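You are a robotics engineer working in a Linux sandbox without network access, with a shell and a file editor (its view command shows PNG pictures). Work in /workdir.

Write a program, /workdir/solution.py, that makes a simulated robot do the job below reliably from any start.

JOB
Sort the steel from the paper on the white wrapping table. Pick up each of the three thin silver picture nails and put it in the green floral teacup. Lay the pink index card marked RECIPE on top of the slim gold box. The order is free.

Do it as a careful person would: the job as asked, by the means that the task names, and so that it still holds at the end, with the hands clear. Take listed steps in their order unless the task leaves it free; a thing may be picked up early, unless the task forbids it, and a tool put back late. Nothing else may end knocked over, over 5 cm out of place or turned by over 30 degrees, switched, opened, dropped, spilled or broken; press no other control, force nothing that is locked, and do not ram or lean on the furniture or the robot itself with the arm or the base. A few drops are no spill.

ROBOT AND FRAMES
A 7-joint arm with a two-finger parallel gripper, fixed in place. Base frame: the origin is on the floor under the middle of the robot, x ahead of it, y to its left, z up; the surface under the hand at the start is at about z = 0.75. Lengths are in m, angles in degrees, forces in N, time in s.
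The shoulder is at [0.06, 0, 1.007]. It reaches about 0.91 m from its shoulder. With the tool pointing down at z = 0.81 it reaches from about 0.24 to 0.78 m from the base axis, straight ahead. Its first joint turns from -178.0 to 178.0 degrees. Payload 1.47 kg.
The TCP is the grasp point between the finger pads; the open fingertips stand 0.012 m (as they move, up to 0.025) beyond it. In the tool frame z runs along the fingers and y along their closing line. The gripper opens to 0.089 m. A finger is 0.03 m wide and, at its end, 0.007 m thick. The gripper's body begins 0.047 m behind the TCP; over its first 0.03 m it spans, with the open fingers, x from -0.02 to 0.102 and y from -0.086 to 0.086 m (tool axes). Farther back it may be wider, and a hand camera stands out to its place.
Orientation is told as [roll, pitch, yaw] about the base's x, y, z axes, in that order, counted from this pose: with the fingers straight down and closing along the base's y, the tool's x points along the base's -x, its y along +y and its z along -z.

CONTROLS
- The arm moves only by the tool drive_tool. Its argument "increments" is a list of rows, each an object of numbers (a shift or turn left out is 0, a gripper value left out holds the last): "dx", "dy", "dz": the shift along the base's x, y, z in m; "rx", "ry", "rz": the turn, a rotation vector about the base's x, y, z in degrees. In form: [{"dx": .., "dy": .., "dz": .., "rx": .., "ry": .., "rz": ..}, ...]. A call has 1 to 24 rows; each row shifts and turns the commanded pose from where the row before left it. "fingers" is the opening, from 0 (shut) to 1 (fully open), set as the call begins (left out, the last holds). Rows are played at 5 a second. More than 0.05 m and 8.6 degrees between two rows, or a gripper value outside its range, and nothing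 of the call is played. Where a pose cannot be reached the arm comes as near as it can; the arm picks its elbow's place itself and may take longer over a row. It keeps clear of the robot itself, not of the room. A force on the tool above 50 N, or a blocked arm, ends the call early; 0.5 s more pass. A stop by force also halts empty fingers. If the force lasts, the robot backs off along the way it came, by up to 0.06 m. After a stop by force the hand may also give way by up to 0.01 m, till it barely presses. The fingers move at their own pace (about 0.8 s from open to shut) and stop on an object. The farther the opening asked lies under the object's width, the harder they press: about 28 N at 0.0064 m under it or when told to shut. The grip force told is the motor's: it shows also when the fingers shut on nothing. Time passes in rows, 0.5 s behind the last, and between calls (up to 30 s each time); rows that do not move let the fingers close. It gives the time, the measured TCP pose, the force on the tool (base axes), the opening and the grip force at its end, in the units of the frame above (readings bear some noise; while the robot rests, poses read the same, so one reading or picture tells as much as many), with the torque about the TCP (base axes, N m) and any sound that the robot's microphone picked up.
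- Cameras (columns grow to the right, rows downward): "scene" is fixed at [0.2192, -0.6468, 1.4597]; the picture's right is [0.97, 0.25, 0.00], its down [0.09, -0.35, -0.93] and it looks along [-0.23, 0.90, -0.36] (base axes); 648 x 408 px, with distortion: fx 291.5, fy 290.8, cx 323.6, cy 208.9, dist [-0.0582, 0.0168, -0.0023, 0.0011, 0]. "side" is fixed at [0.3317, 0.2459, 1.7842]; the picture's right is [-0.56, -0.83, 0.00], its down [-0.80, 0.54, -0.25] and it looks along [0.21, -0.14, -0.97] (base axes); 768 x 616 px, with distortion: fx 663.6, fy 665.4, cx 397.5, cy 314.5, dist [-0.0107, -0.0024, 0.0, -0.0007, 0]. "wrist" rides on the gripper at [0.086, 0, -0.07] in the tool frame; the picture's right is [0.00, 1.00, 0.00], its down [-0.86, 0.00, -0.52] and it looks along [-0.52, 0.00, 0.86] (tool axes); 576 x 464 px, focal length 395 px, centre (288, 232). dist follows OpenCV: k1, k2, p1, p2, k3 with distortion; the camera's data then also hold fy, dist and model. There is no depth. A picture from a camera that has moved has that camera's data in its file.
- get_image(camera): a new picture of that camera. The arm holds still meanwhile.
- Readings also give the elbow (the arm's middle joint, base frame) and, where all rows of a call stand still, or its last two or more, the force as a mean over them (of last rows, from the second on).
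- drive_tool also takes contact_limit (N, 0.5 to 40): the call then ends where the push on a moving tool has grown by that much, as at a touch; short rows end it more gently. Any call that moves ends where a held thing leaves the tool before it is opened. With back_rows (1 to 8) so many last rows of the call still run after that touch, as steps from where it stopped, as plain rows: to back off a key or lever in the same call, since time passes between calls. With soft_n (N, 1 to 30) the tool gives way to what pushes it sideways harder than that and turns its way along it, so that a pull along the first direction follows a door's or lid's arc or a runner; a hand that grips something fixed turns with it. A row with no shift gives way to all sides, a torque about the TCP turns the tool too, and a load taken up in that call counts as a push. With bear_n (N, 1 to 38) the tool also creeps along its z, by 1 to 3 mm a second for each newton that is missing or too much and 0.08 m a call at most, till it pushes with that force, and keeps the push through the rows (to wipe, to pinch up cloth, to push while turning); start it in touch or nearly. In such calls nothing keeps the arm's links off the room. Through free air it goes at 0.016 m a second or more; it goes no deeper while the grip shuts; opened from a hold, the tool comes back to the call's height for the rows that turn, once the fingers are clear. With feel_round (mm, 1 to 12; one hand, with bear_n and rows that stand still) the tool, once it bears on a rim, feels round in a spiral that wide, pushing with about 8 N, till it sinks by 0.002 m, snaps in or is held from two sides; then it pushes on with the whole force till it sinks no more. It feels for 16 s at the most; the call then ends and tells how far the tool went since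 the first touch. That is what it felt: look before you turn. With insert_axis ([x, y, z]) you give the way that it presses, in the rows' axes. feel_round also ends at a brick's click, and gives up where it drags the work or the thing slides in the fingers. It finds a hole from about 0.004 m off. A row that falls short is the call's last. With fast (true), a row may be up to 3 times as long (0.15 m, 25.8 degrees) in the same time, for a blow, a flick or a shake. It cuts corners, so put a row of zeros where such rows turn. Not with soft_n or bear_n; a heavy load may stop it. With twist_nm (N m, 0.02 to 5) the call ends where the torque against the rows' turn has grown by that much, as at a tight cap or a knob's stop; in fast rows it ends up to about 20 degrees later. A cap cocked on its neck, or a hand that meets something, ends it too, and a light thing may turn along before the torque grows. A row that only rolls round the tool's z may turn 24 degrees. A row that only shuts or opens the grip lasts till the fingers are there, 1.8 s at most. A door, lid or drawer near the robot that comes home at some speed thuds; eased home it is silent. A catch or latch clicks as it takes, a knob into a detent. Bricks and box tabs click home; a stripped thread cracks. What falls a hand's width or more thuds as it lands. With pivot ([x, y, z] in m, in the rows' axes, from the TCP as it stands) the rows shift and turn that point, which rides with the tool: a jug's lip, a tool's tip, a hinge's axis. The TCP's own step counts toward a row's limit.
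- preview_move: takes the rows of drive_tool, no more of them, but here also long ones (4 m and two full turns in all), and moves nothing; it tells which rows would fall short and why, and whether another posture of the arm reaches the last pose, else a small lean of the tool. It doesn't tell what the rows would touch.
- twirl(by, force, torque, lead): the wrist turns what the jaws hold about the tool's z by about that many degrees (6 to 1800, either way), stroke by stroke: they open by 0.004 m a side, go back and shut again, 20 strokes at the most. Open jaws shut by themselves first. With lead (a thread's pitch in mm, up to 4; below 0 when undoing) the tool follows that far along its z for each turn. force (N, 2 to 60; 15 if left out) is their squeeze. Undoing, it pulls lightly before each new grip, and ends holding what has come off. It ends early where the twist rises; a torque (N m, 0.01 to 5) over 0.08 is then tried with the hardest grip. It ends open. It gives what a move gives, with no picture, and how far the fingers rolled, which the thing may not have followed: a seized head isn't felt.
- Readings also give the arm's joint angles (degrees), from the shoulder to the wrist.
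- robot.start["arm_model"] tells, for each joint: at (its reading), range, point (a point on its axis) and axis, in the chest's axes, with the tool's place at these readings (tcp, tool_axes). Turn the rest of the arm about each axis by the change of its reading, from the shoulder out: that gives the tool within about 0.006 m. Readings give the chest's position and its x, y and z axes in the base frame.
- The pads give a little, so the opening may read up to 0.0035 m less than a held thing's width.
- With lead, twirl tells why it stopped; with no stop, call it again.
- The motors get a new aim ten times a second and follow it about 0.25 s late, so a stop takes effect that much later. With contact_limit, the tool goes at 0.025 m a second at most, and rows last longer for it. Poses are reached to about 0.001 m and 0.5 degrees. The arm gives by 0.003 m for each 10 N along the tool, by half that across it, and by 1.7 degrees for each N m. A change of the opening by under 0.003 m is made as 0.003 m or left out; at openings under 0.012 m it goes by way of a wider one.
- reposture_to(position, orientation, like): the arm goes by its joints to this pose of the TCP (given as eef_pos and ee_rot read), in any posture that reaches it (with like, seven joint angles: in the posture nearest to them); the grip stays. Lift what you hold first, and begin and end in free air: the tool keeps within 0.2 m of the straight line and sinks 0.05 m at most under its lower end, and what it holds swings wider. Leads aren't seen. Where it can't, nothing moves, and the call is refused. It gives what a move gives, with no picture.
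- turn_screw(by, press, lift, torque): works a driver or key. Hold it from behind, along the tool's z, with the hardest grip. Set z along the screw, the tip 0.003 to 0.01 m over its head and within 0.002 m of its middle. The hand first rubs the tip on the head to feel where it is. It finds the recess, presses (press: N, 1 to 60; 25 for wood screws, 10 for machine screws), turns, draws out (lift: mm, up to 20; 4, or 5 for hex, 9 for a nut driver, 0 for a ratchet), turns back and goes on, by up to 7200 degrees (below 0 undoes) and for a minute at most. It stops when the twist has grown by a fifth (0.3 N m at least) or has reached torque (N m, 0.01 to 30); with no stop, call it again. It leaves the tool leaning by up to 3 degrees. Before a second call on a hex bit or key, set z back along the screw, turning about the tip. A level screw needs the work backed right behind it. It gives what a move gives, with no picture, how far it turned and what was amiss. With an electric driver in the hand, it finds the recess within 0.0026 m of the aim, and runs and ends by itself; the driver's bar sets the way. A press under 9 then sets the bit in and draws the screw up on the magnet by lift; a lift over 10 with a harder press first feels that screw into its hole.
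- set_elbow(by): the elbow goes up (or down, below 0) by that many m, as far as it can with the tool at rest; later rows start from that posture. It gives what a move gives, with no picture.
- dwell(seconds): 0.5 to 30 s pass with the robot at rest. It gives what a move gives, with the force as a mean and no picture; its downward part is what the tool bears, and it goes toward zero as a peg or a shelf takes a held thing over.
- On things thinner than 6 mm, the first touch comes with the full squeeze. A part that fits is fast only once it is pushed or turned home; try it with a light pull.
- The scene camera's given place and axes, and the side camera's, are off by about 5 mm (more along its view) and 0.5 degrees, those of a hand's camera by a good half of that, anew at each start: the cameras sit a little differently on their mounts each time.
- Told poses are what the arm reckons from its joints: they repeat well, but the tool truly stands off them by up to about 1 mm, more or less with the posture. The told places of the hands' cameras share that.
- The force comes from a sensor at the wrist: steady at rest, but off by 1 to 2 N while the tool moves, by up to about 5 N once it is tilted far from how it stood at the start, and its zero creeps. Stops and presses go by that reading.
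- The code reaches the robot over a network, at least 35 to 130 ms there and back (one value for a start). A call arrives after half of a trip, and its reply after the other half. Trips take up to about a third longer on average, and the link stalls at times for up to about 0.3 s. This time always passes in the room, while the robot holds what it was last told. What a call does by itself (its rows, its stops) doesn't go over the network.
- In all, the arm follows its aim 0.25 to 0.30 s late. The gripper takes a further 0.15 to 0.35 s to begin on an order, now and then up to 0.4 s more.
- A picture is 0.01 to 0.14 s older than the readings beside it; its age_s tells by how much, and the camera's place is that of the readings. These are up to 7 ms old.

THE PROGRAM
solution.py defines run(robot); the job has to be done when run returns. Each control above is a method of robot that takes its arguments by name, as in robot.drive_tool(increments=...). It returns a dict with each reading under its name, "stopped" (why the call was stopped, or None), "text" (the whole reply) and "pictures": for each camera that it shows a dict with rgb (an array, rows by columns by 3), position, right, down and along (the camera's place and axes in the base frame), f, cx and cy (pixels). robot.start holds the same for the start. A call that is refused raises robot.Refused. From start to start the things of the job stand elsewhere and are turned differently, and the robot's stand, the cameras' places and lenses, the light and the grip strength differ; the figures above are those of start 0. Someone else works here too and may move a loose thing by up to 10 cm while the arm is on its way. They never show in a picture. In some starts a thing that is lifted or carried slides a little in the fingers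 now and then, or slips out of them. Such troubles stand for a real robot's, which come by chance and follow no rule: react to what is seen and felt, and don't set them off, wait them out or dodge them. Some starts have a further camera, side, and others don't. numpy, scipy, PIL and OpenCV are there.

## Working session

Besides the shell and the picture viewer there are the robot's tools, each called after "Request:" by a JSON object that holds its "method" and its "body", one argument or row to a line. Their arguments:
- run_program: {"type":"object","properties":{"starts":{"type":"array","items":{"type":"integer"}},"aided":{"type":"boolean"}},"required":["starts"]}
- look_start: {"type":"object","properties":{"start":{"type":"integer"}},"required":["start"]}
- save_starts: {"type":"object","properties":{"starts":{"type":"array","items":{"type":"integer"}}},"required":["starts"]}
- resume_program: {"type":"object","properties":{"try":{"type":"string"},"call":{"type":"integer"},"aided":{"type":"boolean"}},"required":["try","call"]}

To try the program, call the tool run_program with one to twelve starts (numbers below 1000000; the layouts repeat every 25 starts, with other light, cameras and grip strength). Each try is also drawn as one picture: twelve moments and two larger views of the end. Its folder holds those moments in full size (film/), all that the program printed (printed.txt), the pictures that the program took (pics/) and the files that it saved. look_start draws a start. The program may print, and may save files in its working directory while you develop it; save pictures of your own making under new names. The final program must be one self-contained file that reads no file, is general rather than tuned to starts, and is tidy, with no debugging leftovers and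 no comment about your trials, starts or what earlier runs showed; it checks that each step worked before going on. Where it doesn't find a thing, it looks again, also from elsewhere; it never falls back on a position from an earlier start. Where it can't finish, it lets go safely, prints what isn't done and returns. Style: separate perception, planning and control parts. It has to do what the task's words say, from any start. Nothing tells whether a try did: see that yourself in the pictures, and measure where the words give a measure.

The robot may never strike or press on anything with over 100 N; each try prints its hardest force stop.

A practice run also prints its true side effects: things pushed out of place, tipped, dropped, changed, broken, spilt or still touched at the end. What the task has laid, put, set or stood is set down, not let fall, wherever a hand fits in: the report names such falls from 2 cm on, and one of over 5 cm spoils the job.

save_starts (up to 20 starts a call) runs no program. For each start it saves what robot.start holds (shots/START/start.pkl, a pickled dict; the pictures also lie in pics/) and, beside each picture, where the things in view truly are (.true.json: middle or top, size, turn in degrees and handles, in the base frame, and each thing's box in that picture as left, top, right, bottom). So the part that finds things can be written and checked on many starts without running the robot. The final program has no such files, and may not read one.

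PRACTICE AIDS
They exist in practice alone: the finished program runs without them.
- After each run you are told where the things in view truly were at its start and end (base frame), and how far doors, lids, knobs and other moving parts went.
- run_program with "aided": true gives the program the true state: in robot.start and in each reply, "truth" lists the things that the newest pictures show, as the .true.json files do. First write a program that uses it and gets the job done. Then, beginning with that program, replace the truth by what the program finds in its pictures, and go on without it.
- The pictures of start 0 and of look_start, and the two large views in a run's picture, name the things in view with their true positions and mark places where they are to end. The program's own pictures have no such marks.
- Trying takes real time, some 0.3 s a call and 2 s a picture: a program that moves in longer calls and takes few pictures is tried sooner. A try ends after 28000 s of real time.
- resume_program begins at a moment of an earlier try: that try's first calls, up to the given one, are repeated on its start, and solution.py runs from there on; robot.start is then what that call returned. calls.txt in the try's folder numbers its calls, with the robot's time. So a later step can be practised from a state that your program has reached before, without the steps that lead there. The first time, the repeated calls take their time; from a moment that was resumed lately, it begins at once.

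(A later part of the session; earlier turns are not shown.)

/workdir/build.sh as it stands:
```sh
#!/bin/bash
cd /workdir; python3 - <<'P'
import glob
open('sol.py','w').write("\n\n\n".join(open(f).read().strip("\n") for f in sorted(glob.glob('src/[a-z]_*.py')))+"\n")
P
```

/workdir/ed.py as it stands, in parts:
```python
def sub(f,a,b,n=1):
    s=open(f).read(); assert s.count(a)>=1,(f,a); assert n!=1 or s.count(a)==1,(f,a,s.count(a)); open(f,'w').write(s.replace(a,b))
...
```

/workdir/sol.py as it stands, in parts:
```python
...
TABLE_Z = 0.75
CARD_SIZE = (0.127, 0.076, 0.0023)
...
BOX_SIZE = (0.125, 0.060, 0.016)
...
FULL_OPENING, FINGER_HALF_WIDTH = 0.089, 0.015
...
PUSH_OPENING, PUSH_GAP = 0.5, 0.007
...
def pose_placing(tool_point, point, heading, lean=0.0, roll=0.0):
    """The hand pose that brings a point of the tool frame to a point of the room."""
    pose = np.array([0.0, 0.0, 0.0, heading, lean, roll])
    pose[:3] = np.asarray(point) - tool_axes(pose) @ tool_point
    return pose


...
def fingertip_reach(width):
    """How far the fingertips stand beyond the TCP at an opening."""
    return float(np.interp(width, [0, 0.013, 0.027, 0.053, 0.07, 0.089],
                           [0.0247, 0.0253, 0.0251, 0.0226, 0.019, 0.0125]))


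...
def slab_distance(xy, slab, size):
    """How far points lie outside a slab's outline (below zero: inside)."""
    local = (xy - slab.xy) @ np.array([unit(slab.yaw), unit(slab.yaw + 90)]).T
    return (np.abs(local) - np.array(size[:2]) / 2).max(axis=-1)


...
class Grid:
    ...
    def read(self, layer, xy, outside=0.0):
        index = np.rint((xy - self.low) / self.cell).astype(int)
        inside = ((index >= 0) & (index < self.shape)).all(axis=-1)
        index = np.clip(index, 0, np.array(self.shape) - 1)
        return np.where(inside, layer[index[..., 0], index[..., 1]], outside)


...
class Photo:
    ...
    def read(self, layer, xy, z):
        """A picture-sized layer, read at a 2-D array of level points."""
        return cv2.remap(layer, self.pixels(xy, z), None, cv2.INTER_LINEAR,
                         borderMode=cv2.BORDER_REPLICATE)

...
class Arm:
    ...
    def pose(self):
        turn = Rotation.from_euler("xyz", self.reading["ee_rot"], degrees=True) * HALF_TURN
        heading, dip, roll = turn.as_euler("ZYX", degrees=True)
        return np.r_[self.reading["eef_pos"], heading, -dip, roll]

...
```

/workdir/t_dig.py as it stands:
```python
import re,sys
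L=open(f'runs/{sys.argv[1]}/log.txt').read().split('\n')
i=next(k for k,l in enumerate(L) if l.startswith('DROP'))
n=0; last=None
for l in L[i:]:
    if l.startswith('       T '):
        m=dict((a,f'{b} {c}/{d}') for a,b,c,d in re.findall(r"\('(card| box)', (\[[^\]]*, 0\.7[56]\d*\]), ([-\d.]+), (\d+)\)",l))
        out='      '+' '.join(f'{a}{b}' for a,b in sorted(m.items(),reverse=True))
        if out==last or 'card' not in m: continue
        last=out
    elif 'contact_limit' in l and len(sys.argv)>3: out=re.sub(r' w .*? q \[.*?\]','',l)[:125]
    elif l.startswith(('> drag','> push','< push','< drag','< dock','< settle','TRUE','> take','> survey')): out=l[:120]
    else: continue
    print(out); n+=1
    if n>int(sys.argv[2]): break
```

```bash
cd /workdir && cat src/h_job.py
```

```text
# ======================================================================================
# The job
# ======================================================================================

class Job:
    """Looks, plans and acts, and keeps what is known of the table."""

    def __init__(self, robot):
        self.arm = Arm(robot)
        self.failures = (Setback, robot.Refused)
        self.calibration = self.table = self.edge = self.cup = self.box = self.card = None
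        self.loose_nails, self.failed_poses = [], []
        self.surveys = self.fruitless_drags = self.nails_in_cup = 0
        self.card_on_box = False

    # ---- looking ----

    def photo(self):
        return Photo(self.arm.picture(), self.arm.width, self.calibration)

    def go_to_view(self, pose):
        pose = drawn_into_reach(raised(pose, headroom(pose, self.table, hand_hull(1.0), 0.03)))
        self.arm.travel(pose, self.table, 1.0 if self.arm.load is None else None)
        self.arm.tidy_posture()

    def look_at(self, xy, height=0.27):
        """A picture of a spot from above. If the cup shows in it, its place is renewed."""
        self.go_to_view(view_pose(xy, height))
        photo = self.photo()
        cup = find_cup([photo])
        if cup and cup.score > 0.035:
            self.cup = cup
            self.table.set_cup(cup)
        return photo

    def survey(self):
        """Look over the whole table and renew all that is known of it."""
        self.surveys += 1
        shots = []
        for pose in survey_poses(self.surveys - 1):
            self.go_to_view(pose)
            shots.append((self.arm.picture(), self.arm.width))
        self.calibration = self.calibration or calibrate([picture for picture, _ in shots])
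        photos = [Photo(*shot, self.calibration) for shot in shots]
        self.edge = find_edge(photos) or self.edge
        if self.edge is None:
            raise Setback("the table's edge is not to be found")
        self.cup, self.card = find_cup(photos), find_card(photos)
        if not overlaps(self.card, self.box):
            self.box = find_box(photos) or self.box
        self.table = TableMap(photos, self.edge, self.cup, self.box, self.card, self.table)
        self.loose_nails = self.nails_in(photos)

    def nails_in(self, photos):
        """The nails that pictures show, without look-alikes on top of bulky things."""
        return [nail for nail in find_nails(photos, self.table.cup, self.edge)
                if ROOM.read(self.table.to_tall, nail.xy, 1.0) > -0.03]

    def look_for(self, name, find):
        """Find a thing anew from right above: where it was, else around there, else anywhere."""
        for _ in range(4):
            if getattr(self, name) is None:
                self.survey()
                continue
            spot = getattr(self, name).xy
            for height in (0.27, 0.38, 0.27):
                photo = self.look_at(spot, height)
                thing = find([photo])
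                if thing and distance(thing.xy, spot) < 0.04:
                    setattr(self, name, thing)
                    return photo
                spot = thing.xy if thing else spot
            setattr(self, name, None)
        raise Setback(f"the {name} is not to be found")

    def look_for_cup(self):
        photo = self.look_for("cup", find_cup)
        self.table.set_cup(self.cup)
        return photo

    def look_for_card(self):
        photo = self.look_for("card", find_card)
        if self.table.inset(self.card.xy) < 0.06:
            self.table.edge = find_edge([photo]) or self.edge
        return photo

    def look_for_nail(self, nail):
        """Look at a nail from close by, and from other sides till two sightings agree."""
        sightings = [nail]
        for back, aside in ((0, 0), (0.03, 0.05), (0.03, -0.05), (0.06, 0)):
            bearing = azimuth(nail.xy)
            photo = self.look_at(nail.xy - back * unit(bearing) + aside * unit(bearing + 90))
            near = [other for other in self.nails_in([photo]) if could_be(other, nail)]
            if near:
                nail = min(near, key=lambda other: mismatch(other, sightings[-1]))
                if any(mismatch(nail, other) < 0.016 for other in sightings):
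                    return nail
                sightings.append(nail)
        raise Setback("a nail is not to be found again")

    # ---- steps that all moves share ----

    def untried(self, moves):
        return (move for move in moves if not any(alike(move.pose, pose) for pose in self.failed_poses))

    def approach(self, moves, hover):
        """Hover over the best move that has not failed before and that the robot can reach."""
        for move in itertools.islice(self.untried(moves), 25):
            above = raised(move.pose, hover)
            if self.arm.can_follow([*self.arm.route_to(above, self.table), move.pose, *move.onward]):
                self.come_down(move, above)
                return move
        raise Setback("no pose for it is in reach")

    def come_down(self, move, above):
        """Travel to the pose above a move. If the map shows a thing there, feel the way down to it."""
        lift = headroom(above, self.table, hand_hull(move.opening or self.arm.opening), 0.0)
        self.arm.travel(drawn_into_reach(raised(above, lift)) if lift else above, self.table, move.opening)
        with self.trying(move):
            if lift and self.arm.feel_to(above):
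                raise Setback("something is in the hand's way")

    @contextlib.contextmanager
    def trying(self, move):
        """Note a move that fails, so that the next try takes another."""
        try:
            yield
        except Setback:
            self.failed_poses.append(move.pose)
            raise

    def attempt(self, step, *arguments):
        """Run a step. If it fails, say why and get the hand empty and clear."""
        try:
            step(*arguments)
            return True
        except self.failures as failure:
            print("Setback:", failure)
            self.recover()
            return False

    def recover(self):
        for step in (self.arm.rise, self.put_back, self.arm.rise):
            with contextlib.suppress(*self.failures):
                step()

    def put_back(self):
        """Set whatever is still held down on a free spot of the table."""
        if self.arm.load is None:
            return
        held_level = self.arm.pose[5] < -45
        spot = free_spot(self.table, self.arm.pose)
        middle = self.arm.load.mean(axis=0)
        if held_level:
            pose = level_pose(middle, [*spot, TABLE_Z + 0.044], azimuth(spot) - 45, CARD_PITCH + 12)
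        else:
            pose = pose_placing(middle, [*spot, NAIL_Z], azimuth(spot))
        self.arm.travel(raised(pose, 0.03), self.table)
        self.arm.feel_to(pose)
        self.arm.release(*((0.3, 0.6, 1.0) if held_level else (0.2,)))
        if held_level:
            self.arm.move(shifted(pose, -0.05 * unit(pose[3] - 90)), 0.01)

    # ---- nails ----

    def sort_nails(self):
        """Move the nails till a look over the table shows no more of them."""
        idle_rounds = 0
        for _ in range(8):
            before = self.nails_in_cup
            for nail in sorted(self.loose_nails[:NAIL_COUNT + 1], key=lambda nail: nail.length):
                if not self.attempt(self.move_nail, nail, idle_rounds > 0):
                    self.attempt(self.move_nail, nail, idle_rounds > 0)
            self.attempt(self.survey)
            idle_rounds = idle_rounds + 1 if self.nails_in_cup == before else 0
            if idle_rounds > 2 or (self.nails_in_cup >= NAIL_COUNT and (idle_rounds or not self.loose_nails)):
                return

    def move_nail(self, nail, in_any_order):
        """Put a nail into the cup. A long one would stand in the way there, so it waits for the others."""
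        if self.cup is None:
            self.look_for_cup()
        nail = self.look_for_nail(nail)
        if nail.length >= LONG_NAIL and self.nails_in_cup < NAIL_COUNT - 1 and not in_any_order:
            return
        grasp = self.pick_nail(nail)
        self.lower_into_cup(nail, grasp)
        self.arm.release(0.16)
        self.arm.move(raised(self.arm.pose, 0.06), 0.015)
        self.check_beside_cup()
        self.nails_in_cup += 1

    def pick_nail(self, nail):
        grasp = self.approach(nail_grasps(nail, self.table), 0.03)
        along = unit(nail.yaw) @ tool_axes(grasp.pose)[:2]
        with self.trying(grasp):
            self.arm.touch_table(grasp.pose)
            self.arm.pinch(NAIL_THICKNESS, grasp.middle + np.outer([-0.5, 0, 0.5], along) * nail.length)
        self.arm.move(raised(self.arm.pose, 0.03), 0.01)
        return grasp

    def lower_into_cup(self, nail, grasp):
        """Bring the held nail down in the cup, making sure before and after that the rim is around it."""
        for _ in range(4):
            self.look_for_cup()
            pose = self.approach(nail_releases(nail, grasp, self.cup, self.table), 0.06).pose
            if rim_in_place(self.photo(), self.cup):
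                self.arm.feel_to(pose, 2.5)
                if self.arm.pose[2] < pose[2] + 0.02 and rim_in_place(self.photo(), self.cup):
                    return
                self.arm.move(raised(pose, 0.06), 0.015)
            self.failed_poses.append(pose)
        raise Setback("the nail could not be lowered into the cup")

    def check_beside_cup(self):
        for nail in self.nails_in([self.look_for_cup()]):
            is_new = not any(same_nail(nail, other) for other in self.loose_nails)
            if is_new and distance(nail.xy, self.cup.xy) < 0.09:
                raise Setback("the nail came down beside the cup")

    # ---- card ----

    def lay_card(self):
        for _ in range(6):
            if self.attempt(self.move_card):
                return

    def move_card(self):
        if self.box is None:
            self.look_for("box", find_box)
        if not self.settle_card():
            self.dock_card()
            self.lower_onto_box(self.take_card())
            if not self.settle_card():
                self.survey()
                raise Setback("the card does not lie on the box")

    def dock_card(self):
        """Push the card, stroke by stroke, till one end juts over the table's edge."""
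        self.free_card()
        pushable = True
        for _ in range(16):
            if docked(self.card.xy, self.card.yaw, self.table, slack=1.0):
                return
            stroke = plan_stroke(self.card, self.table) if pushable else None
            if stroke is None:
                self.drag()
                pushable = True
            else:
                pushable = self.attempt(self.push, stroke)
                self.look_for_card()
        raise Setback("the card did not get to the edge")

    def free_card(self):
        """Get the card off things that it has fallen on, and see where they lie afterwards."""
        for _ in range(4):
            spots = spots_under(self.card, self.table)
            moves = pushes_off(self.card, spots, self.box, self.table) if len(spots) else []
            if not any(self.untried(moves)):
                return
            self.attempt(self.push_off, moves, spots[0])
            self.survey()
            self.look_for_card()

    def push_off(self, moves, spot):
        """Feel how high the card lies, and push it with the fingertips just over what is under it."""
        move = self.approach(moves, 0.04)
        self.failed_poses.append(move.pose)
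        probe = probing_pose(move, spot, self.card)
        self.come_down(Move(probe), raised(probe, 0.04))
        self.arm.feel_to(raised(probe, -0.004), 1.5)
        height = self.arm.pose[2] - probe[2] - CARD_SIZE[2] / 2
        for pose in (probe, move.pose):
            self.arm.move(raised(pose, height + 0.015), 0.02)
        if self.arm.feel_to(raised(move.pose, height), 1.5):
            raise Setback("something lies behind the card")
        self.arm.follow([raised(pose, height) for pose in move.onward], contact_limit=4)
        self.arm.rise()

    def drag(self):
        """Drag the card by its face. Fruitless drags shift what is under it, so only a few are tried."""
        if self.fruitless_drags >= 3:
            raise Setback("the card does not follow the fingers")
        start = self.card.xy
        move = self.approach(card_drags(self.card, self.table), 0.045)
        if self.arm.feel_to(raised(move.pose, -0.004)):
            self.arm.slide(move, -0.0012, 12)
            self.card = self.card._replace(xy=start + 0.7 * (self.arm.pose - move.pose)[:2])
        self.look_for_card()
        self.fruitless_drags += distance(start, self.card.xy) < 0.012

    def push(self, stroke):
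        move = self.approach(card_pushes(self.card, stroke, self.table), 0.03)
        self.arm.touch_table(move.pose)
        blocked = self.arm.slide(move, 0.0005, 10)
        xy, bearing = arc(self.card.xy, stroke.bearing, stroke.curvature, np.array(stroke.length))
        self.card = self.card._replace(xy=xy)
        self.arm.move(raised(shifted(self.arm.pose, -0.004 * unit(bearing)), 0.004))
        if blocked:
            raise Setback("the push was blocked")

    def take_card(self):
        """Pinch the jutting end of the docked card with a level hand, and lift it."""
        grasp = card_grasp(self.card, self.table)
        ahead = unit(grasp.pose[3] - 90)
        before = shifted(grasp.pose, -0.05 * ahead)
        self.arm.travel(level_pose(np.zeros(3), raised(before, 0.11)[:3], before[3] - 90, 35), self.table,
                        grasp.opening)
        card = find_card([self.photo()])
        if card is None or distance(card.xy, self.card.xy) > 0.015:
            raise Setback("the card has moved")
        self.arm.move(raised(before, 0.07))
        self.arm.move(before, 0.02)
        try:
            self.arm.feel_to(grasp.pose)
            self.arm.pinch(CARD_SIZE[2], held_card(grasp.middle))
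        except Setback:
            self.arm.move(before, 0.01)
            raise
        self.table.set_card(None)
        self.arm.move(raised(self.arm.pose, 0.04), 0.01)
        return grasp

    def lower_onto_box(self, grasp):
        """Rest the card's far end on the box, then let the near end down on the opening lower finger."""
        for _ in range(5):
            pose = self.approach(card_releases(grasp.middle, self.box, self.table), 0.04).pose
            if not self.box_in_place():
                continue
            self.arm.feel_to(pose, 2.0)
            if self.arm.pose[2] < pose[2] + 0.012:
                self.arm.release(0.3, 0.6, 1.0)
                self.arm.move(shifted(self.arm.pose, -0.04 * unit(pose[3] - 90)), 0.01)
                self.card = self.card._replace(xy=self.box.xy)
                return
            self.failed_poses.append(pose)
        raise Setback("the card could not be lowered onto the box")

    def box_in_place(self):
        """Look past the held card at the box; if it is not where it was, find it anew."""
        box = find_box([self.photo()])
        if box and distance(box.xy, self.box.xy) < 0.01 and abs(wrap(box.yaw - self.box.yaw, 180)) < 12:
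            return True
        pose = shifted(self.arm.pose, -0.06 * unit(self.arm.pose[3] - 90))
        self.arm.travel(drawn_into_reach(raised(pose, 0.1)), self.table)
        self.box = find_box([self.photo()]) or box
        if self.box is None:
            raise Setback("the box is not to be found")
        return False

    def settle_card(self):
        """Tells whether the card lies safely on the box. One far off the middle is pushed farther on."""
        on_top = self.card_at_box_height()
        for _ in range(3):
            stroke = centring_stroke(self.card, self.box, self.table) if on_top else None
            if stroke is None:
                break
            self.attempt(self.push, stroke)
            on_top = self.card_at_box_height()
        self.card_on_box = on_top and slab_distance(self.card.xy, self.box, BOX_SIZE) < -0.007
        return self.card_on_box

    def card_at_box_height(self):
        """Whether the card shows the outline that it has when it lies level, as high as the box's top."""
        card = find_card([self.look_for_card()], TABLE_Z + BOX_SIZE[2])
        if card is None or card.score < max(self.card.score, LEVEL_FIT):
            return False
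        self.card = card
        return True

    # ---- the whole ----

    def do(self):
        self.attempt(self.arm.face_outward)
        self.attempt(self.survey)
        self.sort_nails()
        self.lay_card()
        self.recover()

    def report(self):
        missing = self.nails_in_cup < NAIL_COUNT
        if missing:
            print(f"Not done: only {self.nails_in_cup} of {NAIL_COUNT} nails are known to be in the cup.")
        if not self.card_on_box:
            print("Not done: the card does not lie on the gold box.")
        if self.card_on_box and not missing:
            print("Done: the nails are in the cup and the card lies on the gold box.")


def run(robot):
    job = Job(robot)
    job.do()
    job.report()
```

```bash
cd /workdir && python3 t_dig.py 035_start463 12 v; echo; python3 t_dig.py 035_start465 24 v; grep -n "def pushes_off" -B2 -A48 sol.py; grep -n "def probing_pose" -A14 sol.py; grep -n "def spots_under" -A22 sol.py
```

```text
TRUE dropped 0.049 [(' card', [0.809, 0.085, 0.765], 126.0, 23), ('d box', [0.795, 0.043, 0.758], -54.0, 0)]
      card[0.809, 0.085, 0.765] 126.0/23  box[0.795, 0.043, 0.758] -54.0/0
> survey []
> push_off []
154    t260 20 {'contact_limit': 3.0} [0.8474, 0.0083, 0.8174] [0.0, 45.0, 128.0] F [0.1, -0.2, -0.1]  
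156    t264 10 {'contact_limit': 1.5} [0.8273, 0.0347, 0.7933] [0.0, 45.0, 128.0] F [0.1, 0.2, 1.1] stopped in row 7: the for
159    t267 4 {'contact_limit': 1.5} [0.8485, 0.009, 0.7925] [0.0, 45.0, 128.0] F [0.1, -0.2, -0.1]  
160    t273 11 {'contact_limit': 4} [0.766, 0.1164, 0.7927] [0.0, 45.0, 128.0] F [1.2, -0.9, 2.4]  
> survey []
      card[0.799, 0.182, 0.761] 83.0/11  box[0.741, 0.158, 0.758] -79.0/0
> drag []
185    t318 10 {'contact_limit': 3.0} [0.8031, 0.1552, 0.7921] [0.0, 15.0, -166.0] F [0.2, 0.0, 0.6] stopped in row 8: the fo
186    t323 22 {'contact_limit': 12} [0.804, 0.079, 0.7919] [-0.0, 15.0, -166.0] F [0.6, 0.7, 1.8]  

TRUE dropped 0.050 [(' card', [0.761, 0.21, 0.764], -52.0, 13), ('d box', [0.795, 0.143, 0.758], -54.0, 0)]
      card[0.761, 0.21, 0.764] -52.0/13  box[0.795, 0.143, 0.758] -54.0/0
> survey []
> push_off []
203    t310 9 {'contact_limit': 1.5} [0.7604, 0.1728, 0.7963] [0.0, 45.0, 128.0] F [0.5, 0.9, 1.4] stopped in row 6: the forc
206    t314 4 {'contact_limit': 1.5} [0.8137, 0.1437, 0.7951] [0.0, 45.0, 128.0] F [0.4, 0.8, 0.1]  
207    t318 7 {'contact_limit': 4} [0.7561, 0.2147, 0.7956] [-0.0, 45.0, 128.0] F [0.6, 1.1, 0.0]  
> survey []
      card[0.731, 0.248, 0.758] -53.0/7  box[0.795, 0.143, 0.758] -54.0/0
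> push_off []
233    t358 9 {'contact_limit': 1.5} [0.7764, 0.1958, 0.7943] [0.0, 30.0, 127.0] F [0.6, 0.7, 1.0] stopped in row 7: the forc
236    t362 3 {'contact_limit': 1.5} [0.782, 0.1809, 0.7942] [-0.0, 30.0, 127.0] F [0.6, 0.9, 0.3] stopped in row 3: the forc
< push_off RAISED Setback('something lies behind the card')
> survey []
      card[0.731, 0.249, 0.758] -53.0/7  box[0.796, 0.143, 0.758] -54.0/0
> push_off []
260    t400 8 {'contact_limit': 1.5} [0.7325, 0.1958, 0.7942] [0.0, 30.0, -143.0] F [0.0, 0.4, 0.0] stopped in row 6: the for
263    t405 3 {'contact_limit': 1.5} [0.8006, 0.2482, 0.7923] [0.0, 30.0, -143.0] F [0.1, 0.1, -0.6]  
264    t410 9 {'contact_limit': 4} [0.7167, 0.1835, 0.7942] [0.0, 30.0, -143.0] F [0.6, 0.7, 1.6]  
> survey []
      card[0.716, 0.243, 0.751] -67.0/0  box[0.771, 0.114, 0.758] -20.0/0
> drag []
290    t449 10 {'contact_limit': 3.0} [0.7112, 0.256, 0.7781] [0.0, 0.0, -160.0] F [0.3, 0.2, 0.2] stopped in row 10: the for
291    t454 22 {'contact_limit': 12} [0.6389, 0.2748, 0.778] [-0.0, -0.0, -160.0] F [1.4, 0.3, 1.3]  
      card[0.655, 0.259, 0.751] -67.0/0  box[0.771, 0.114, 0.758] -20.0/0
1021-
1022-
1023:def pushes_off(card, spots, box, table):
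1024-    """Straight pushes that take the card off what it lies on; first those that meet least else.
1025-
1026-    One fingertip runs where the card is propped up. No push drives the card against the box,
1027-    or the hand against a tall thing.
1028-    """
1029-    options = []
1030-    for side in range(4):
1031-        bearing = card.yaw + 90 * side
1032-        if overlaps(card, box) and abs(wrap(bearing - bearing_of(box.xy - card.xy))) < 50:
1033-            continue
1034-        setback, half_width = CARD_HALF_SIZE[::-1 if side % 2 else 1]
1035-        length = setback + ((spots - card.xy) @ unit(bearing)).max() + 0.012
1036-        along, across = setback + np.linspace(0, length, 20), np.linspace(-half_width, half_width, 20)
1037-        lane = strip(card.xy, bearing, along, across)
1038-        in_way = [ROOM.read(layer, lane) < 0 for layer in (table.to_flat, table.to_tall, table.to_cup)]
1039-        cost = length * (1 + 20 * np.sum([*in_way, table.inset(lane) < 0], axis=0).mean())
1040-        aside = (spots[0] - card.xy) @ unit(bearing + 90)
1041-        aim = card.xy + (aside - np.clip(aside, -PUSH_SPREAD, PUSH_SPREAD)) * unit(bearing + 90)
1042-        for move in card_pushes(card._replace(xy=aim), Stroke(bearing, setback, 0.0, length), table):
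1043-            swept = np.array([in_room(pose, hand_hull(PUSH_OPENING)) for pose in (move.pose, *move.onward)])
1044-            if clearance_over(table.to_surely_tall, TALL_HEIGHT, swept).min() > 0:
1045-                options.append((cost, move))
1046-                break
1047-    return ranked(options)
1048-
1049-
1050-def probing_pose(move, spot, card):
1051-    """A pose like that of a push, with one fingertip on a spot and the other toward the card's middle."""
1052-    left = unit(move.pose[3] + 90)
1053-    return np.r_[spot - np.copysign(PUSH_SPREAD, (spot - card.xy) @ left) * left, move.pose[2:]]
1054-
1055-
1056-def pressing_spot(card, bearing, table):
1057-    """Where to press a card to drag it: toward its leading end, or far from what it lies on."""
1058-    if len(spots_under(card, table)) == 0:
1059-        return card.xy + 0.025 * np.cos(np.radians(bearing - card.yaw)) * unit(card.yaw)
1060-    spots = card_outline(card, 0.018)
1061-    return spots[np.argmax(ROOM.read(table.to_flat, spots))]
1062-
1063-
1064-def runs_into_things(card, shift, table):
1065-    """Whether a shift takes the card onto more of other things than a corner that it brushes."""
1066-    things = ROOM.points()[np.minimum(table.to_flat, table.to_cup) < 0]
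1067-    before, after = (slab_distance(things - step, card, CARD_SIZE) < 0 for step in (0, shift))
1068-    return np.sum(after & ~before) * ROOM.cell ** 2 > 0.02 ** 2
1069-
1070-
1071-def card_drags(card, table):
1050:def probing_pose(move, spot, card):
1051-    """A pose like that of a push, with one fingertip on a spot and the other toward the card's middle."""
1052-    left = unit(move.pose[3] + 90)
1053-    return np.r_[spot - np.copysign(PUSH_SPREAD, (spot - card.xy) @ left) * left, move.pose[2:]]
1054-
1055-
1056-def pressing_spot(card, bearing, table):
1057-    """Where to press a card to drag it: toward its leading end, or far from what it lies on."""
1058-    if len(spots_under(card, table)) == 0:
1059-        return card.xy + 0.025 * np.cos(np.radians(bearing - card.yaw)) * unit(card.yaw)
1060-    spots = card_outline(card, 0.018)
1061-    return spots[np.argmax(ROOM.read(table.to_flat, spots))]
1062-
1063-
1064-def runs_into_things(card, shift, table):
1015:def spots_under(card, table):
1016-    """Where flat things lie under the card, their middles first. A tilted card may rest on its very edge."""
1017-    points = ROOM.points()
1018-    border = -0.004 if card.score > LEVEL_FIT else 0.003
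1019-    under = (table.to_flat < 0) & (slab_distance(points, card, CARD_SIZE) < border)
1020-    return points[under][np.argsort(table.to_flat[under])] if under.sum() > 3 else []
1021-
1022-
1023-def pushes_off(card, spots, box, table):
1024-    """Straight pushes that take the card off what it lies on; first those that meet least else.
1025-
1026-    One fingertip runs where the card is propped up. No push drives the card against the box,
1027-    or the hand against a tall thing.
1028-    """
1029-    options = []
1030-    for side in range(4):
1031-        bearing = card.yaw + 90 * side
1032-        if overlaps(card, box) and abs(wrap(bearing - bearing_of(box.xy - card.xy))) < 50:
1033-            continue
1034-        setback, half_width = CARD_HALF_SIZE[::-1 if side % 2 else 1]
1035-        length = setback + ((spots - card.xy) @ unit(bearing)).max() + 0.012
1036-        along, across = setback + np.linspace(0, length, 20), np.linspace(-half_width, half_width, 20)
1037-        lane = strip(card.xy, bearing, along, across)
```

```bash
cd /workdir && grep -n "def card_pushes" -A32 sol.py; grep -n "^BOX_SIZE\|^CARD_SIZE\|^TABLE_Z\|^PUSH_" sol.py; grep -n "def overlaps" -A6 sol.py; grep -n "def touch_table" -A14 sol.py; grep -n "def feel_to" -A14 sol.py; for r in runs/03[1-5]_*; do [ -f $r/log.txt ] && python3 - $r <<'P'
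import re,sys
L=open(sys.argv[1]+'/log.txt').read().split('\n')
def box(l):
    m=re.search(r"\(' box', \[([-\d.]+), ([-\d.]+), 0\.75\d*\], ([-\d.]+)",l); return m and tuple(map(float,m.groups()))
def card(l):
    m=re.search(r"\('card', \[([-\d.]+), ([-\d.]+), 0\.7[56]\d*\], ([-\d.]+), (\d+)",l); return m and tuple(map(float,m.groups()))
for i,l in enumerate(L):
    if "{'contact_limit': 4}" in l:
        b0=next((box(x) for x in L[i::-1] if box(x)),None); b1=next((box(x) for x in L[i:] if box(x)),None)
        c0=next((card(x) for x in L[i::-1] if card(x)),None); c1=next((card(x) for x in L[i:] if card(x)),None)
        prev=next(x for x in L[i-1::-1] if 'contact_limit' in x)
        z=re.search(r"\} \[[-\d.]+, [-\d.]+, ([\d.]+)\] \[[-\d.]+, ([-\d.]+)",prev).groups()
        import math
        if b0 and b1 and c0 and c1: print(sys.argv[1][5:],z,'card-box %.3f'%math.dist(b0[:2],c0[:2]),'box moved %.3f'%math.dist(b0[:2],b1[:2]),'card moved %.3f tilt %d->%d'%(math.dist(c0[:2],c1[:2]),c0[3],c1[3]))
P
done
```

```text
965:def card_pushes(card, stroke, table):
966-    """The hand's poses along a stroke, fingertips on the table; the best first.
967-
968-    The hand may stand either way round. It leans over the card where it could not reach upright.
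969-    """
970-    count = int(np.ceil(stroke.length / 0.012))
971-    xy, bearings = arc(card.xy, stroke.bearing, stroke.curvature, np.linspace(0, stroke.length, count + 1))
972-    xy, bearings = xy - stroke.setback * unit(bearings), np.r_[bearings[0], bearings]
973-    options = []
974-    for flip, lean in ((0, 0), (180, 0), (180, 15), (180, 30), (180, 45)):
975-        front = [FINGER_HALF_WIDTH * (-1 if flip else 1), 0, fingertip_reach(PUSH_OPENING * FULL_OPENING)]
976-        gap = PUSH_GAP + FLAT_HEIGHT * np.tan(np.radians(lean))
977-        path = [pose_placing(front, [*point, TABLE_Z], bearing + flip, lean)
978-                for point, bearing in zip([xy[0] - gap * unit(bearings[0]), *xy], bearings)]
979-        twist = max(abs(wrist_turn(pose)) for pose in path)
980-        if twist < 165 and max(map(wrist_span, path)) < WRIST_SPANS[1]:
981-            crowded = max(crowding(table, pose, PUSH_OPENING) for pose in path)
982-            options.append((twist / 150 + lean / 3 + crowded, Move(path[0], PUSH_OPENING, onward=path[1:])))
983-    return ranked(options)
984-
985-
986-def card_outline(card, margin=0.0):
987-    """Points around a card, a margin inside its edges."""
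988-    return card.xy + outline(*(CARD_HALF_SIZE - margin)) @ unit(card.yaw + np.array([0, 90]))
989-
990-
991-def overlaps(card, box):
992-    return bool(card and box and slab_distance(card_outline(card), box, BOX_SIZE).min() < 0)
993-
994-
995-def centring_stroke(card, box, table):
996-    """A straight push toward the box's middle for a card on its top, if one is needed and has room."""
997-    def miss(xy):
23:TABLE_Z = 0.75
24:CARD_SIZE = (0.127, 0.076, 0.0023)
26:BOX_SIZE = (0.125, 0.060, 0.016)
48:PUSH_OPENING, PUSH_GAP = 0.5, 0.007
49:PUSH_SPREAD = PUSH_OPENING * FULL_OPENING / 2 + 0.003
991:def overlaps(card, box):
992-    return bool(card and box and slab_distance(card_outline(card), box, BOX_SIZE).min() < 0)
993-
994-
995-def centring_stroke(card, box, table):
996-    """A straight push toward the box's middle for a card on its top, if one is needed and has room."""
997-    def miss(xy):
1242:    def touch_table(self, pose):
1243-        """Lower the fingertips till they touch, and make sure that it is the table."""
1244-        touched = self.feel_to(raised(pose, -0.006))
1245-        if not touched or self.pose[2] > pose[2] + 0.0035:
1246-            raise Setback("the fingers did not land on the bare table")
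1247-
1248-    def slide(self, move, height, limit):
1249-        """Go on along the table at a height over the touch; tells whether something was in the way."""
1250-        lift = self.pose[2] + height - move.pose[2]
1251-        return self.follow([raised(pose, lift) for pose in (move.pose, *move.onward)], contact_limit=limit)
1252-
1253-    def grip(self, opening):
1254-        self.opening = opening
1255-        self.reading = self.robot.drive_tool(increments=[{"dx": 0.0}], fingers=opening)
1256-
1238:    def feel_to(self, goal, limit=3.0):
1239-        """Creep toward a pose; tells whether the hand touched something first."""
1240-        return self.follow(sweep(self.pose, goal, 0.0052), contact_limit=limit)
1241-
1242-    def touch_table(self, pose):
1243-        """Lower the fingertips till they touch, and make sure that it is the table."""
1244-        touched = self.feel_to(raised(pose, -0.006))
1245-        if not touched or self.pose[2] > pose[2] + 0.0035:
1246-            raise Setback("the fingers did not land on the bare table")
1247-
1248-    def slide(self, move, height, limit):
1249-        """Go on along the table at a height over the touch; tells whether something was in the way."""
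1250-        lift = self.pose[2] + height - move.pose[2]
1251-        return self.follow([raised(pose, lift) for pose in (move.pose, *move.onward)], contact_limit=limit)
1252-
031_start300 ('0.7947', '30.0') card-box 0.080 box moved 0.000 card moved 0.047 tilt 13->7
031_start302 ('0.79', '-0.0') card-box 0.083 box moved 0.001 card moved 0.037 tilt 12->0
031_start306 ('0.7961', '30.0') card-box 0.092 box moved 0.000 card moved 0.036 tilt 11->0
031_start313 ('0.7953', '30.0') card-box 0.073 box moved 0.002 card moved 0.044 tilt 21->0
032_start365 ('0.7924', '30.0') card-box 0.127 box moved 0.002 card moved 0.086 tilt 8->0
032_start366 ('0.7929', '15.0') card-box 0.116 box moved 0.001 card moved 0.018 tilt 9->0
032_start390 ('0.7938', '45.0') card-box 0.074 box moved 0.000 card moved 0.053 tilt 14->7
033_start405 ('0.7925', '15.0') card-box 0.034 box moved 0.002 card moved 0.034 tilt 0->0
033_start405 ('0.7897', '-0.0') card-box 0.046 box moved 0.000 card moved 0.039 tilt 0->0
033_start405 ('0.7874', '0.0') card-box 0.076 box moved 0.000 card moved 0.000 tilt 0->0
033_start415 ('0.794', '30.0') card-box 0.059 box moved 0.006 card moved 0.015 tilt 0->0
033_start415 ('0.7948', '30.0') card-box 0.052 box moved 0.000 card moved 0.094 tilt 0->7
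033_start416 ('0.7935', '30.0') card-box 0.109 box moved 0.000 card moved 0.003 tilt 10->10
033_start416 ('0.7954', '30.0') card-box 0.108 box moved 0.000 card moved 0.002 tilt 10->10
034_start440 ('0.7942', '15.0') card-box 0.097 box moved 0.000 card moved 0.017 tilt 11->14
034_start441 ('0.7928', '15.0') card-box 0.101 box moved 0.000 card moved 0.028 tilt 10->0
034_start444 ('0.7937', '45.0') card-box 0.052 box moved 0.000 card moved 0.007 tilt 22->19
034_start444 ('0.7934', '45.0') card-box 0.058 box moved 0.000 card moved 0.039 tilt 19->9
035_start456 ('0.7944', '46.0') card-box 0.049 box moved 0.000 card moved 0.050 tilt 20->8
035_start456 ('0.7933', '30.0') card-box 0.089 box moved 0.029 card moved 0.004 tilt 8->0
035_start456 ('0.7787', '45.0') card-box 0.112 box moved 0.000 card moved 0.027 tilt 0->0
035_start458 ('0.7949', '15.0') card-box 0.037 box moved 0.019 card moved 0.058 tilt 0->15
035_start458 ('0.7893', '-0.0') card-box 0.072 box moved 0.001 card moved 0.051 tilt 15->9
035_start463 ('0.7925', '45.0') card-box 0.044 box moved 0.127 card moved 0.098 tilt 23->11
035_start465 ('0.7951', '45.0') card-box 0.075 box moved 0.000 card moved 0.048 tilt 13->7
035_start465 ('0.7923', '30.0') card-box 0.124 box moved 0.038 card moved 0.016 tilt 7->0
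```

```bash
cd /workdir && python3 - <<'P'
from sol import *
for lean in (0,15,30,45):
    front=[-FINGER_HALF_WIDTH,0,fingertip_reach(PUSH_OPENING*FULL_OPENING)]
    p=pose_placing(front,[.7,0,TABLE_Z],180,lean)
    print(lean, round(p[2],4), 'box top at', round(p[2]+BOX_SIZE[2],4))
P
cat ed.py
```

```text
0 0.7734 box top at 0.7894
15 0.7765 box top at 0.7925
30 0.7778 box top at 0.7938
45 0.7772 box top at 0.7932
def sub(f,a,b,n=1):
    s=open(f).read(); assert s.count(a)>=1,(f,a); assert n!=1 or s.count(a)==1,(f,a,s.count(a)); open(f,'w').write(s.replace(a,b))
def between(f,a,b,new):
    s=open(f).read(); i=s.index(a); j=s.index(b,i+len(a)) if b else len(s); open(f,'w').write(s[:i]+new+s[j:])
A,B,C,D,T,F,G,H=[f'src/{x}.py' for x in 'a_common b_photo c_nails d_things e_table f_plan g_control h_job'.split()]
```

```bash
cd /workdir && python3 - <<'P'
from ed import *
sub(H,"""        height = self.arm.pose[2] - probe[2] - CARD_SIZE[2] / 2
""","""        height = self.arm.pose[2] - probe[2] - CARD_SIZE[2] / 2
        if slab_distance(spot, self.box, BOX_SIZE) < 0.01:
            height = max(height, BOX_SIZE[2] + 0.0005)
""")
P
./build.sh; python3 lint.py; grep -n "self.box = \|setattr" sol.py; cat sol.py devtail.py devbox.py > solution.py
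```

```text
lines 1673 over110 0
[]
1288:        self.calibration = self.table = self.edge = self.cup = self.box = self.card = None
1327:            self.box = find_box(photos) or self.box
1347:                    setattr(self, name, thing)
1350:            setattr(self, name, None)
1625:        self.box = find_box([self.photo()]) or box
```

Request:
{"method": "run_program", "body": {
  "starts": [463,465,456],
  "aided": true
}}

```text
start 463: the program ran to its end; ended at 1077 s after 634 calls; force stops 0; side effects: none; picture: runs/036_start463/film.png
truly, at the start (base frame, m): picture nail middle [0.479, 0.166, 0.752], turned 148.0 degrees; floral teacup middle [0.357, 0.092, 0.778], turned 45.0 degrees; picture nail middle [0.72, 0.274, 0.752], turned 78.0 degrees; picture nail middle [0.614, 0.195, 0.752], turned -133.0 degrees; index card middle [0.296, 0.335, 0.751], turned -99.0 degrees; slim gold box middle [0.795, 0.043, 0.758], turned -54.0 degrees
truly, at the end (base frame, m): picture nail middle [0.35, 0.081, 0.765], turned -168.0 degrees; floral teacup middle [0.357, 0.092, 0.778], turned 45.0 degrees; picture nail middle [0.353, 0.087, 0.76], turned 136.0 degrees; picture nail middle [0.35, 0.074, 0.781], turned 79.0 degrees; index card middle [0.741, 0.114, 0.761], turned 137.0 degrees; slim gold box middle [0.748, 0.043, 0.758], turned -39.0 degrees; ballpoint pen middle [0.75, -0.084, 0.833], turned -52.0 degrees; sleeve of brass eyelets middle [0.79, 0.295, 0.756], turned 180.0 degrees; invoice middle [0.76, -0.125, 0.75], its own corners [[0.815, -0.017, 0.75], [0.677, -0.036, 0.75], [0.705, -0.234, 0.75], [0.843, -0.215, 0.75]], 100% lying open; sleeve of brass eyelets middle [0.79, 0.325, 0.756], turned 180.0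 degrees; wooden gift tag middle [0.6, 0.35, 0.752], turned -90.0 degrees; wooden gift tag middle [0.71, 0.38, 0.752], turned -78.0 degrees; pack of paper napkins middle [0.762, -0.251, 0.889], turned -115.0 degrees; eyelet press ram middle [0.88, 0.42, 0.922], slid to -0.0 (shut 0.0, open 0.042); wooden gift tag middle [0.6, 0.41, 0.752], turned -84.0 degrees; ballpoint pen middle [1.01, -0.02, 0.756], turned -20.0 degrees
truly, parts that move: eyelet press ram slides from 0 (shut) to 42 (open) mm: -0 at the start, -0 to -0 on the way, -0 at the end; eyelet press lever turns from 0 (shut) to 62 (open) degrees: -0 at the start, -0 to -0 on the way, -0 at the end
TRUE dropped 0.074 [(' card', [0.777, 0.126, 0.764], 136.0, 12), ('d box', [0.795, 0.043, 0.758], -54.0, 0)]
Setback: harness drop
Setback: the card does not follow the fingers
Setback: the hand was stopped
Setback: the card does not follow the fingers
Setback: the card does not follow the fingers
Setback: the card does not follow the fingers
Not done: the card does not lie on the gold box.
TRUE end [(' card', [0.741, 0.114, 0.761], 137.0, 16), ('d box', [0.748, 0.043, 0.758], -39.0, 0)]

start 465: the program ran to its end; ended at 458 s after 273 calls; force stops 0; side effects: none; picture: runs/036_start465/film.png
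truly, at the start (base frame, m): picture nail middle [0.483, 0.376, 0.752], turned 48.0 degrees; floral teacup middle [0.525, 0.259, 0.778], turned -119.0 degrees; picture nail middle [0.29, 0.407, 0.752], turned 12.0 degrees; picture nail middle [0.63, 0.131, 0.752], turned -45.0 degrees; index card middle [0.361, 0.269, 0.751], turned -68.0 degrees; slim gold box middle [0.795, 0.143, 0.758], turned -54.0 degrees; pack of paper napkins middle [0.762, -0.151, 0.889], turned -115.0 degrees; glue blister card middle [0.695, -0.302, 0.886], turned -116.0 degrees
truly, at the end (base frame, m): picture nail middle [0.533, 0.273, 0.764], turned 27.0 degrees; floral teacup middle [0.525, 0.259, 0.778], turned -119.0 degrees; picture nail middle [0.542, 0.272, 0.782], turned -148.0 degrees; index card middle [0.782, 0.164, 0.767], turned 130.0 degrees; slim gold box middle [0.785, 0.15, 0.758], turned -51.0 degrees; ballpoint pen middle [0.751, 0.016, 0.833], turned -52.0 degrees; invoice middle [0.76, -0.025, 0.75], its own corners [[0.815, 0.083, 0.75], [0.677, 0.064, 0.75], [0.705, -0.134, 0.75], [0.843, -0.115, 0.75]], 100% lying open; pack of paper napkins middle [0.762, -0.151, 0.889], turned -115.0 degrees; sleeve of brass eyelets middle [0.79, 0.395, 0.756], turned 180.0 degrees; ballpoint pen middle [1.01, 0.08, 0.756], turned -20.0 degrees; sleeve of brass eyelets middle [0.79, 0.425, 0.756], turned 180.0 degrees; large gift box lid middle [0.795, -0.215, 0.812], turned -126.0 degrees; small gift box lid middle [0.77, -0.238, 0.872], turned -112.0 degrees; medium gift box lid middle [0.762, -0.235, 0.849], turned -114.0 degrees; small gift box middle [0.77, -0.238, 0.866], turned -112.0 degrees; medium gift box middle [0.762, -0.235, 0.841], turned -114.0 degrees
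truly, parts that move: eyelet press ram slides from 0 (shut) to 42 (open) mm: -0 at the start, -0 to -0 on the way, -0 at the end; eyelet press lever turns from 0 (shut) to 62 (open) degrees: -0 at the start, -0 to -0 on the way, -0 at the end
TRUE dropped 0.071 [(' card', [0.789, 0.224, 0.762], 147.0, 19), ('d box', [0.795, 0.143, 0.758], -54.0, 0)]
Setback: harness drop
Done: the nails are in the cup and the card lies on the gold box.
TRUE end [(' card', [0.782, 0.164, 0.767], 130.0, 0), ('d box', [0.785, 0.15, 0.758], -51.0, 0)]

start 456: the program ran to its end; ended at 435 s after 255 calls; force stops 0; side effects: none; picture: runs/036_start456/film.png
truly, at the start (base frame, m): picture nail middle [0.496, 0.247, 0.752], turned -155.0 degrees; floral teacup middle [0.39, 0.085, 0.778], turned 161.0 degrees; picture nail middle [0.416, 0.386, 0.752], turned -125.0 degrees; picture nail middle [0.581, 0.067, 0.752], turned -160.0 degrees; index card middle [0.297, 0.352, 0.751], turned -147.0 degrees; slim gold box middle [0.795, -0.007, 0.758], turned -54.0 degrees; badge blank middle [0.55, 0.52, 0.753], turned 180.0 degrees; leather key fob middle [0.59, 0.43, 0.752], turned -95.0 degrees; wooden gift tag middle [0.6, 0.36, 0.752], turned -84.0 degrees; wooden gift tag middle [0.6, 0.3, 0.752], turned -90.0 degrees; badge blank middle [0.625, 0.51, 0.753], turned -150.0 degrees
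truly, at the end (base frame, m): picture nail middle [0.399, 0.081, 0.765], turned -163.0 degrees; floral teacup middle [0.39, 0.085, 0.778], turned 161.0 degrees; picture nail middle [0.403, 0.073, 0.782], turned 101.0 degrees; index card middle [0.793, 0.012, 0.767], turned -54.0 degrees; slim gold box middle [0.794, -0.005, 0.758], turned -53.0 degrees; ballpoint pen middle [0.75, -0.134, 0.833], turned -52.0 degrees; invoice middle [0.76, -0.175, 0.75], its own corners [[0.815, -0.067, 0.75], [0.677, -0.086, 0.75], [0.705, -0.284, 0.75], [0.843, -0.265, 0.75]], 100% lying open; pack of paper napkins middle [0.762, -0.301, 0.889], turned -115.0 degrees; sleeve of brass eyelets middle [0.79, 0.245, 0.756], turned 180.0 degrees; ballpoint pen middle [1.01, -0.07, 0.756], turned -20.0 degrees; sleeve of brass eyelets middle [0.79, 0.275, 0.756], turned 180.0 degrees; large gift box lid middle [0.795, -0.365, 0.812], turned -126.0 degrees; small gift box lid middle [0.77, -0.388, 0.872], turned -112.0 degrees; wooden gift tag middle [0.6, 0.3, 0.752], turned -90.0 degrees; wooden gift tag middle [0.71, 0.33, 0.752], turned -78.0 degrees; medium gift box lid middle [0.762, -0.385, 0.849], turned -114.0 degrees
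truly, parts that move: eyelet press ram slides from 0 (shut) to 42 (open) mm: -0 at the start, -0 to -0 on the way, -0 at the end; eyelet press lever turns from 0 (shut) to 62 (open) degrees: -0 at the start, -0 to -0 on the way, -0 at the end
TRUE dropped 0.065 [(' card', [0.771, 0.107, 0.76], -60.0, 9), ('d box', [0.795, -0.007, 0.758], -54.0, 0)]
Setback: harness drop
Done: the nails are in the cup and the card lies on the gold box.
TRUE end [(' card', [0.793, 0.012, 0.767], -54.0, 0), ('d box', [0.794, -0.005, 0.758], -53.0, 0)]
```

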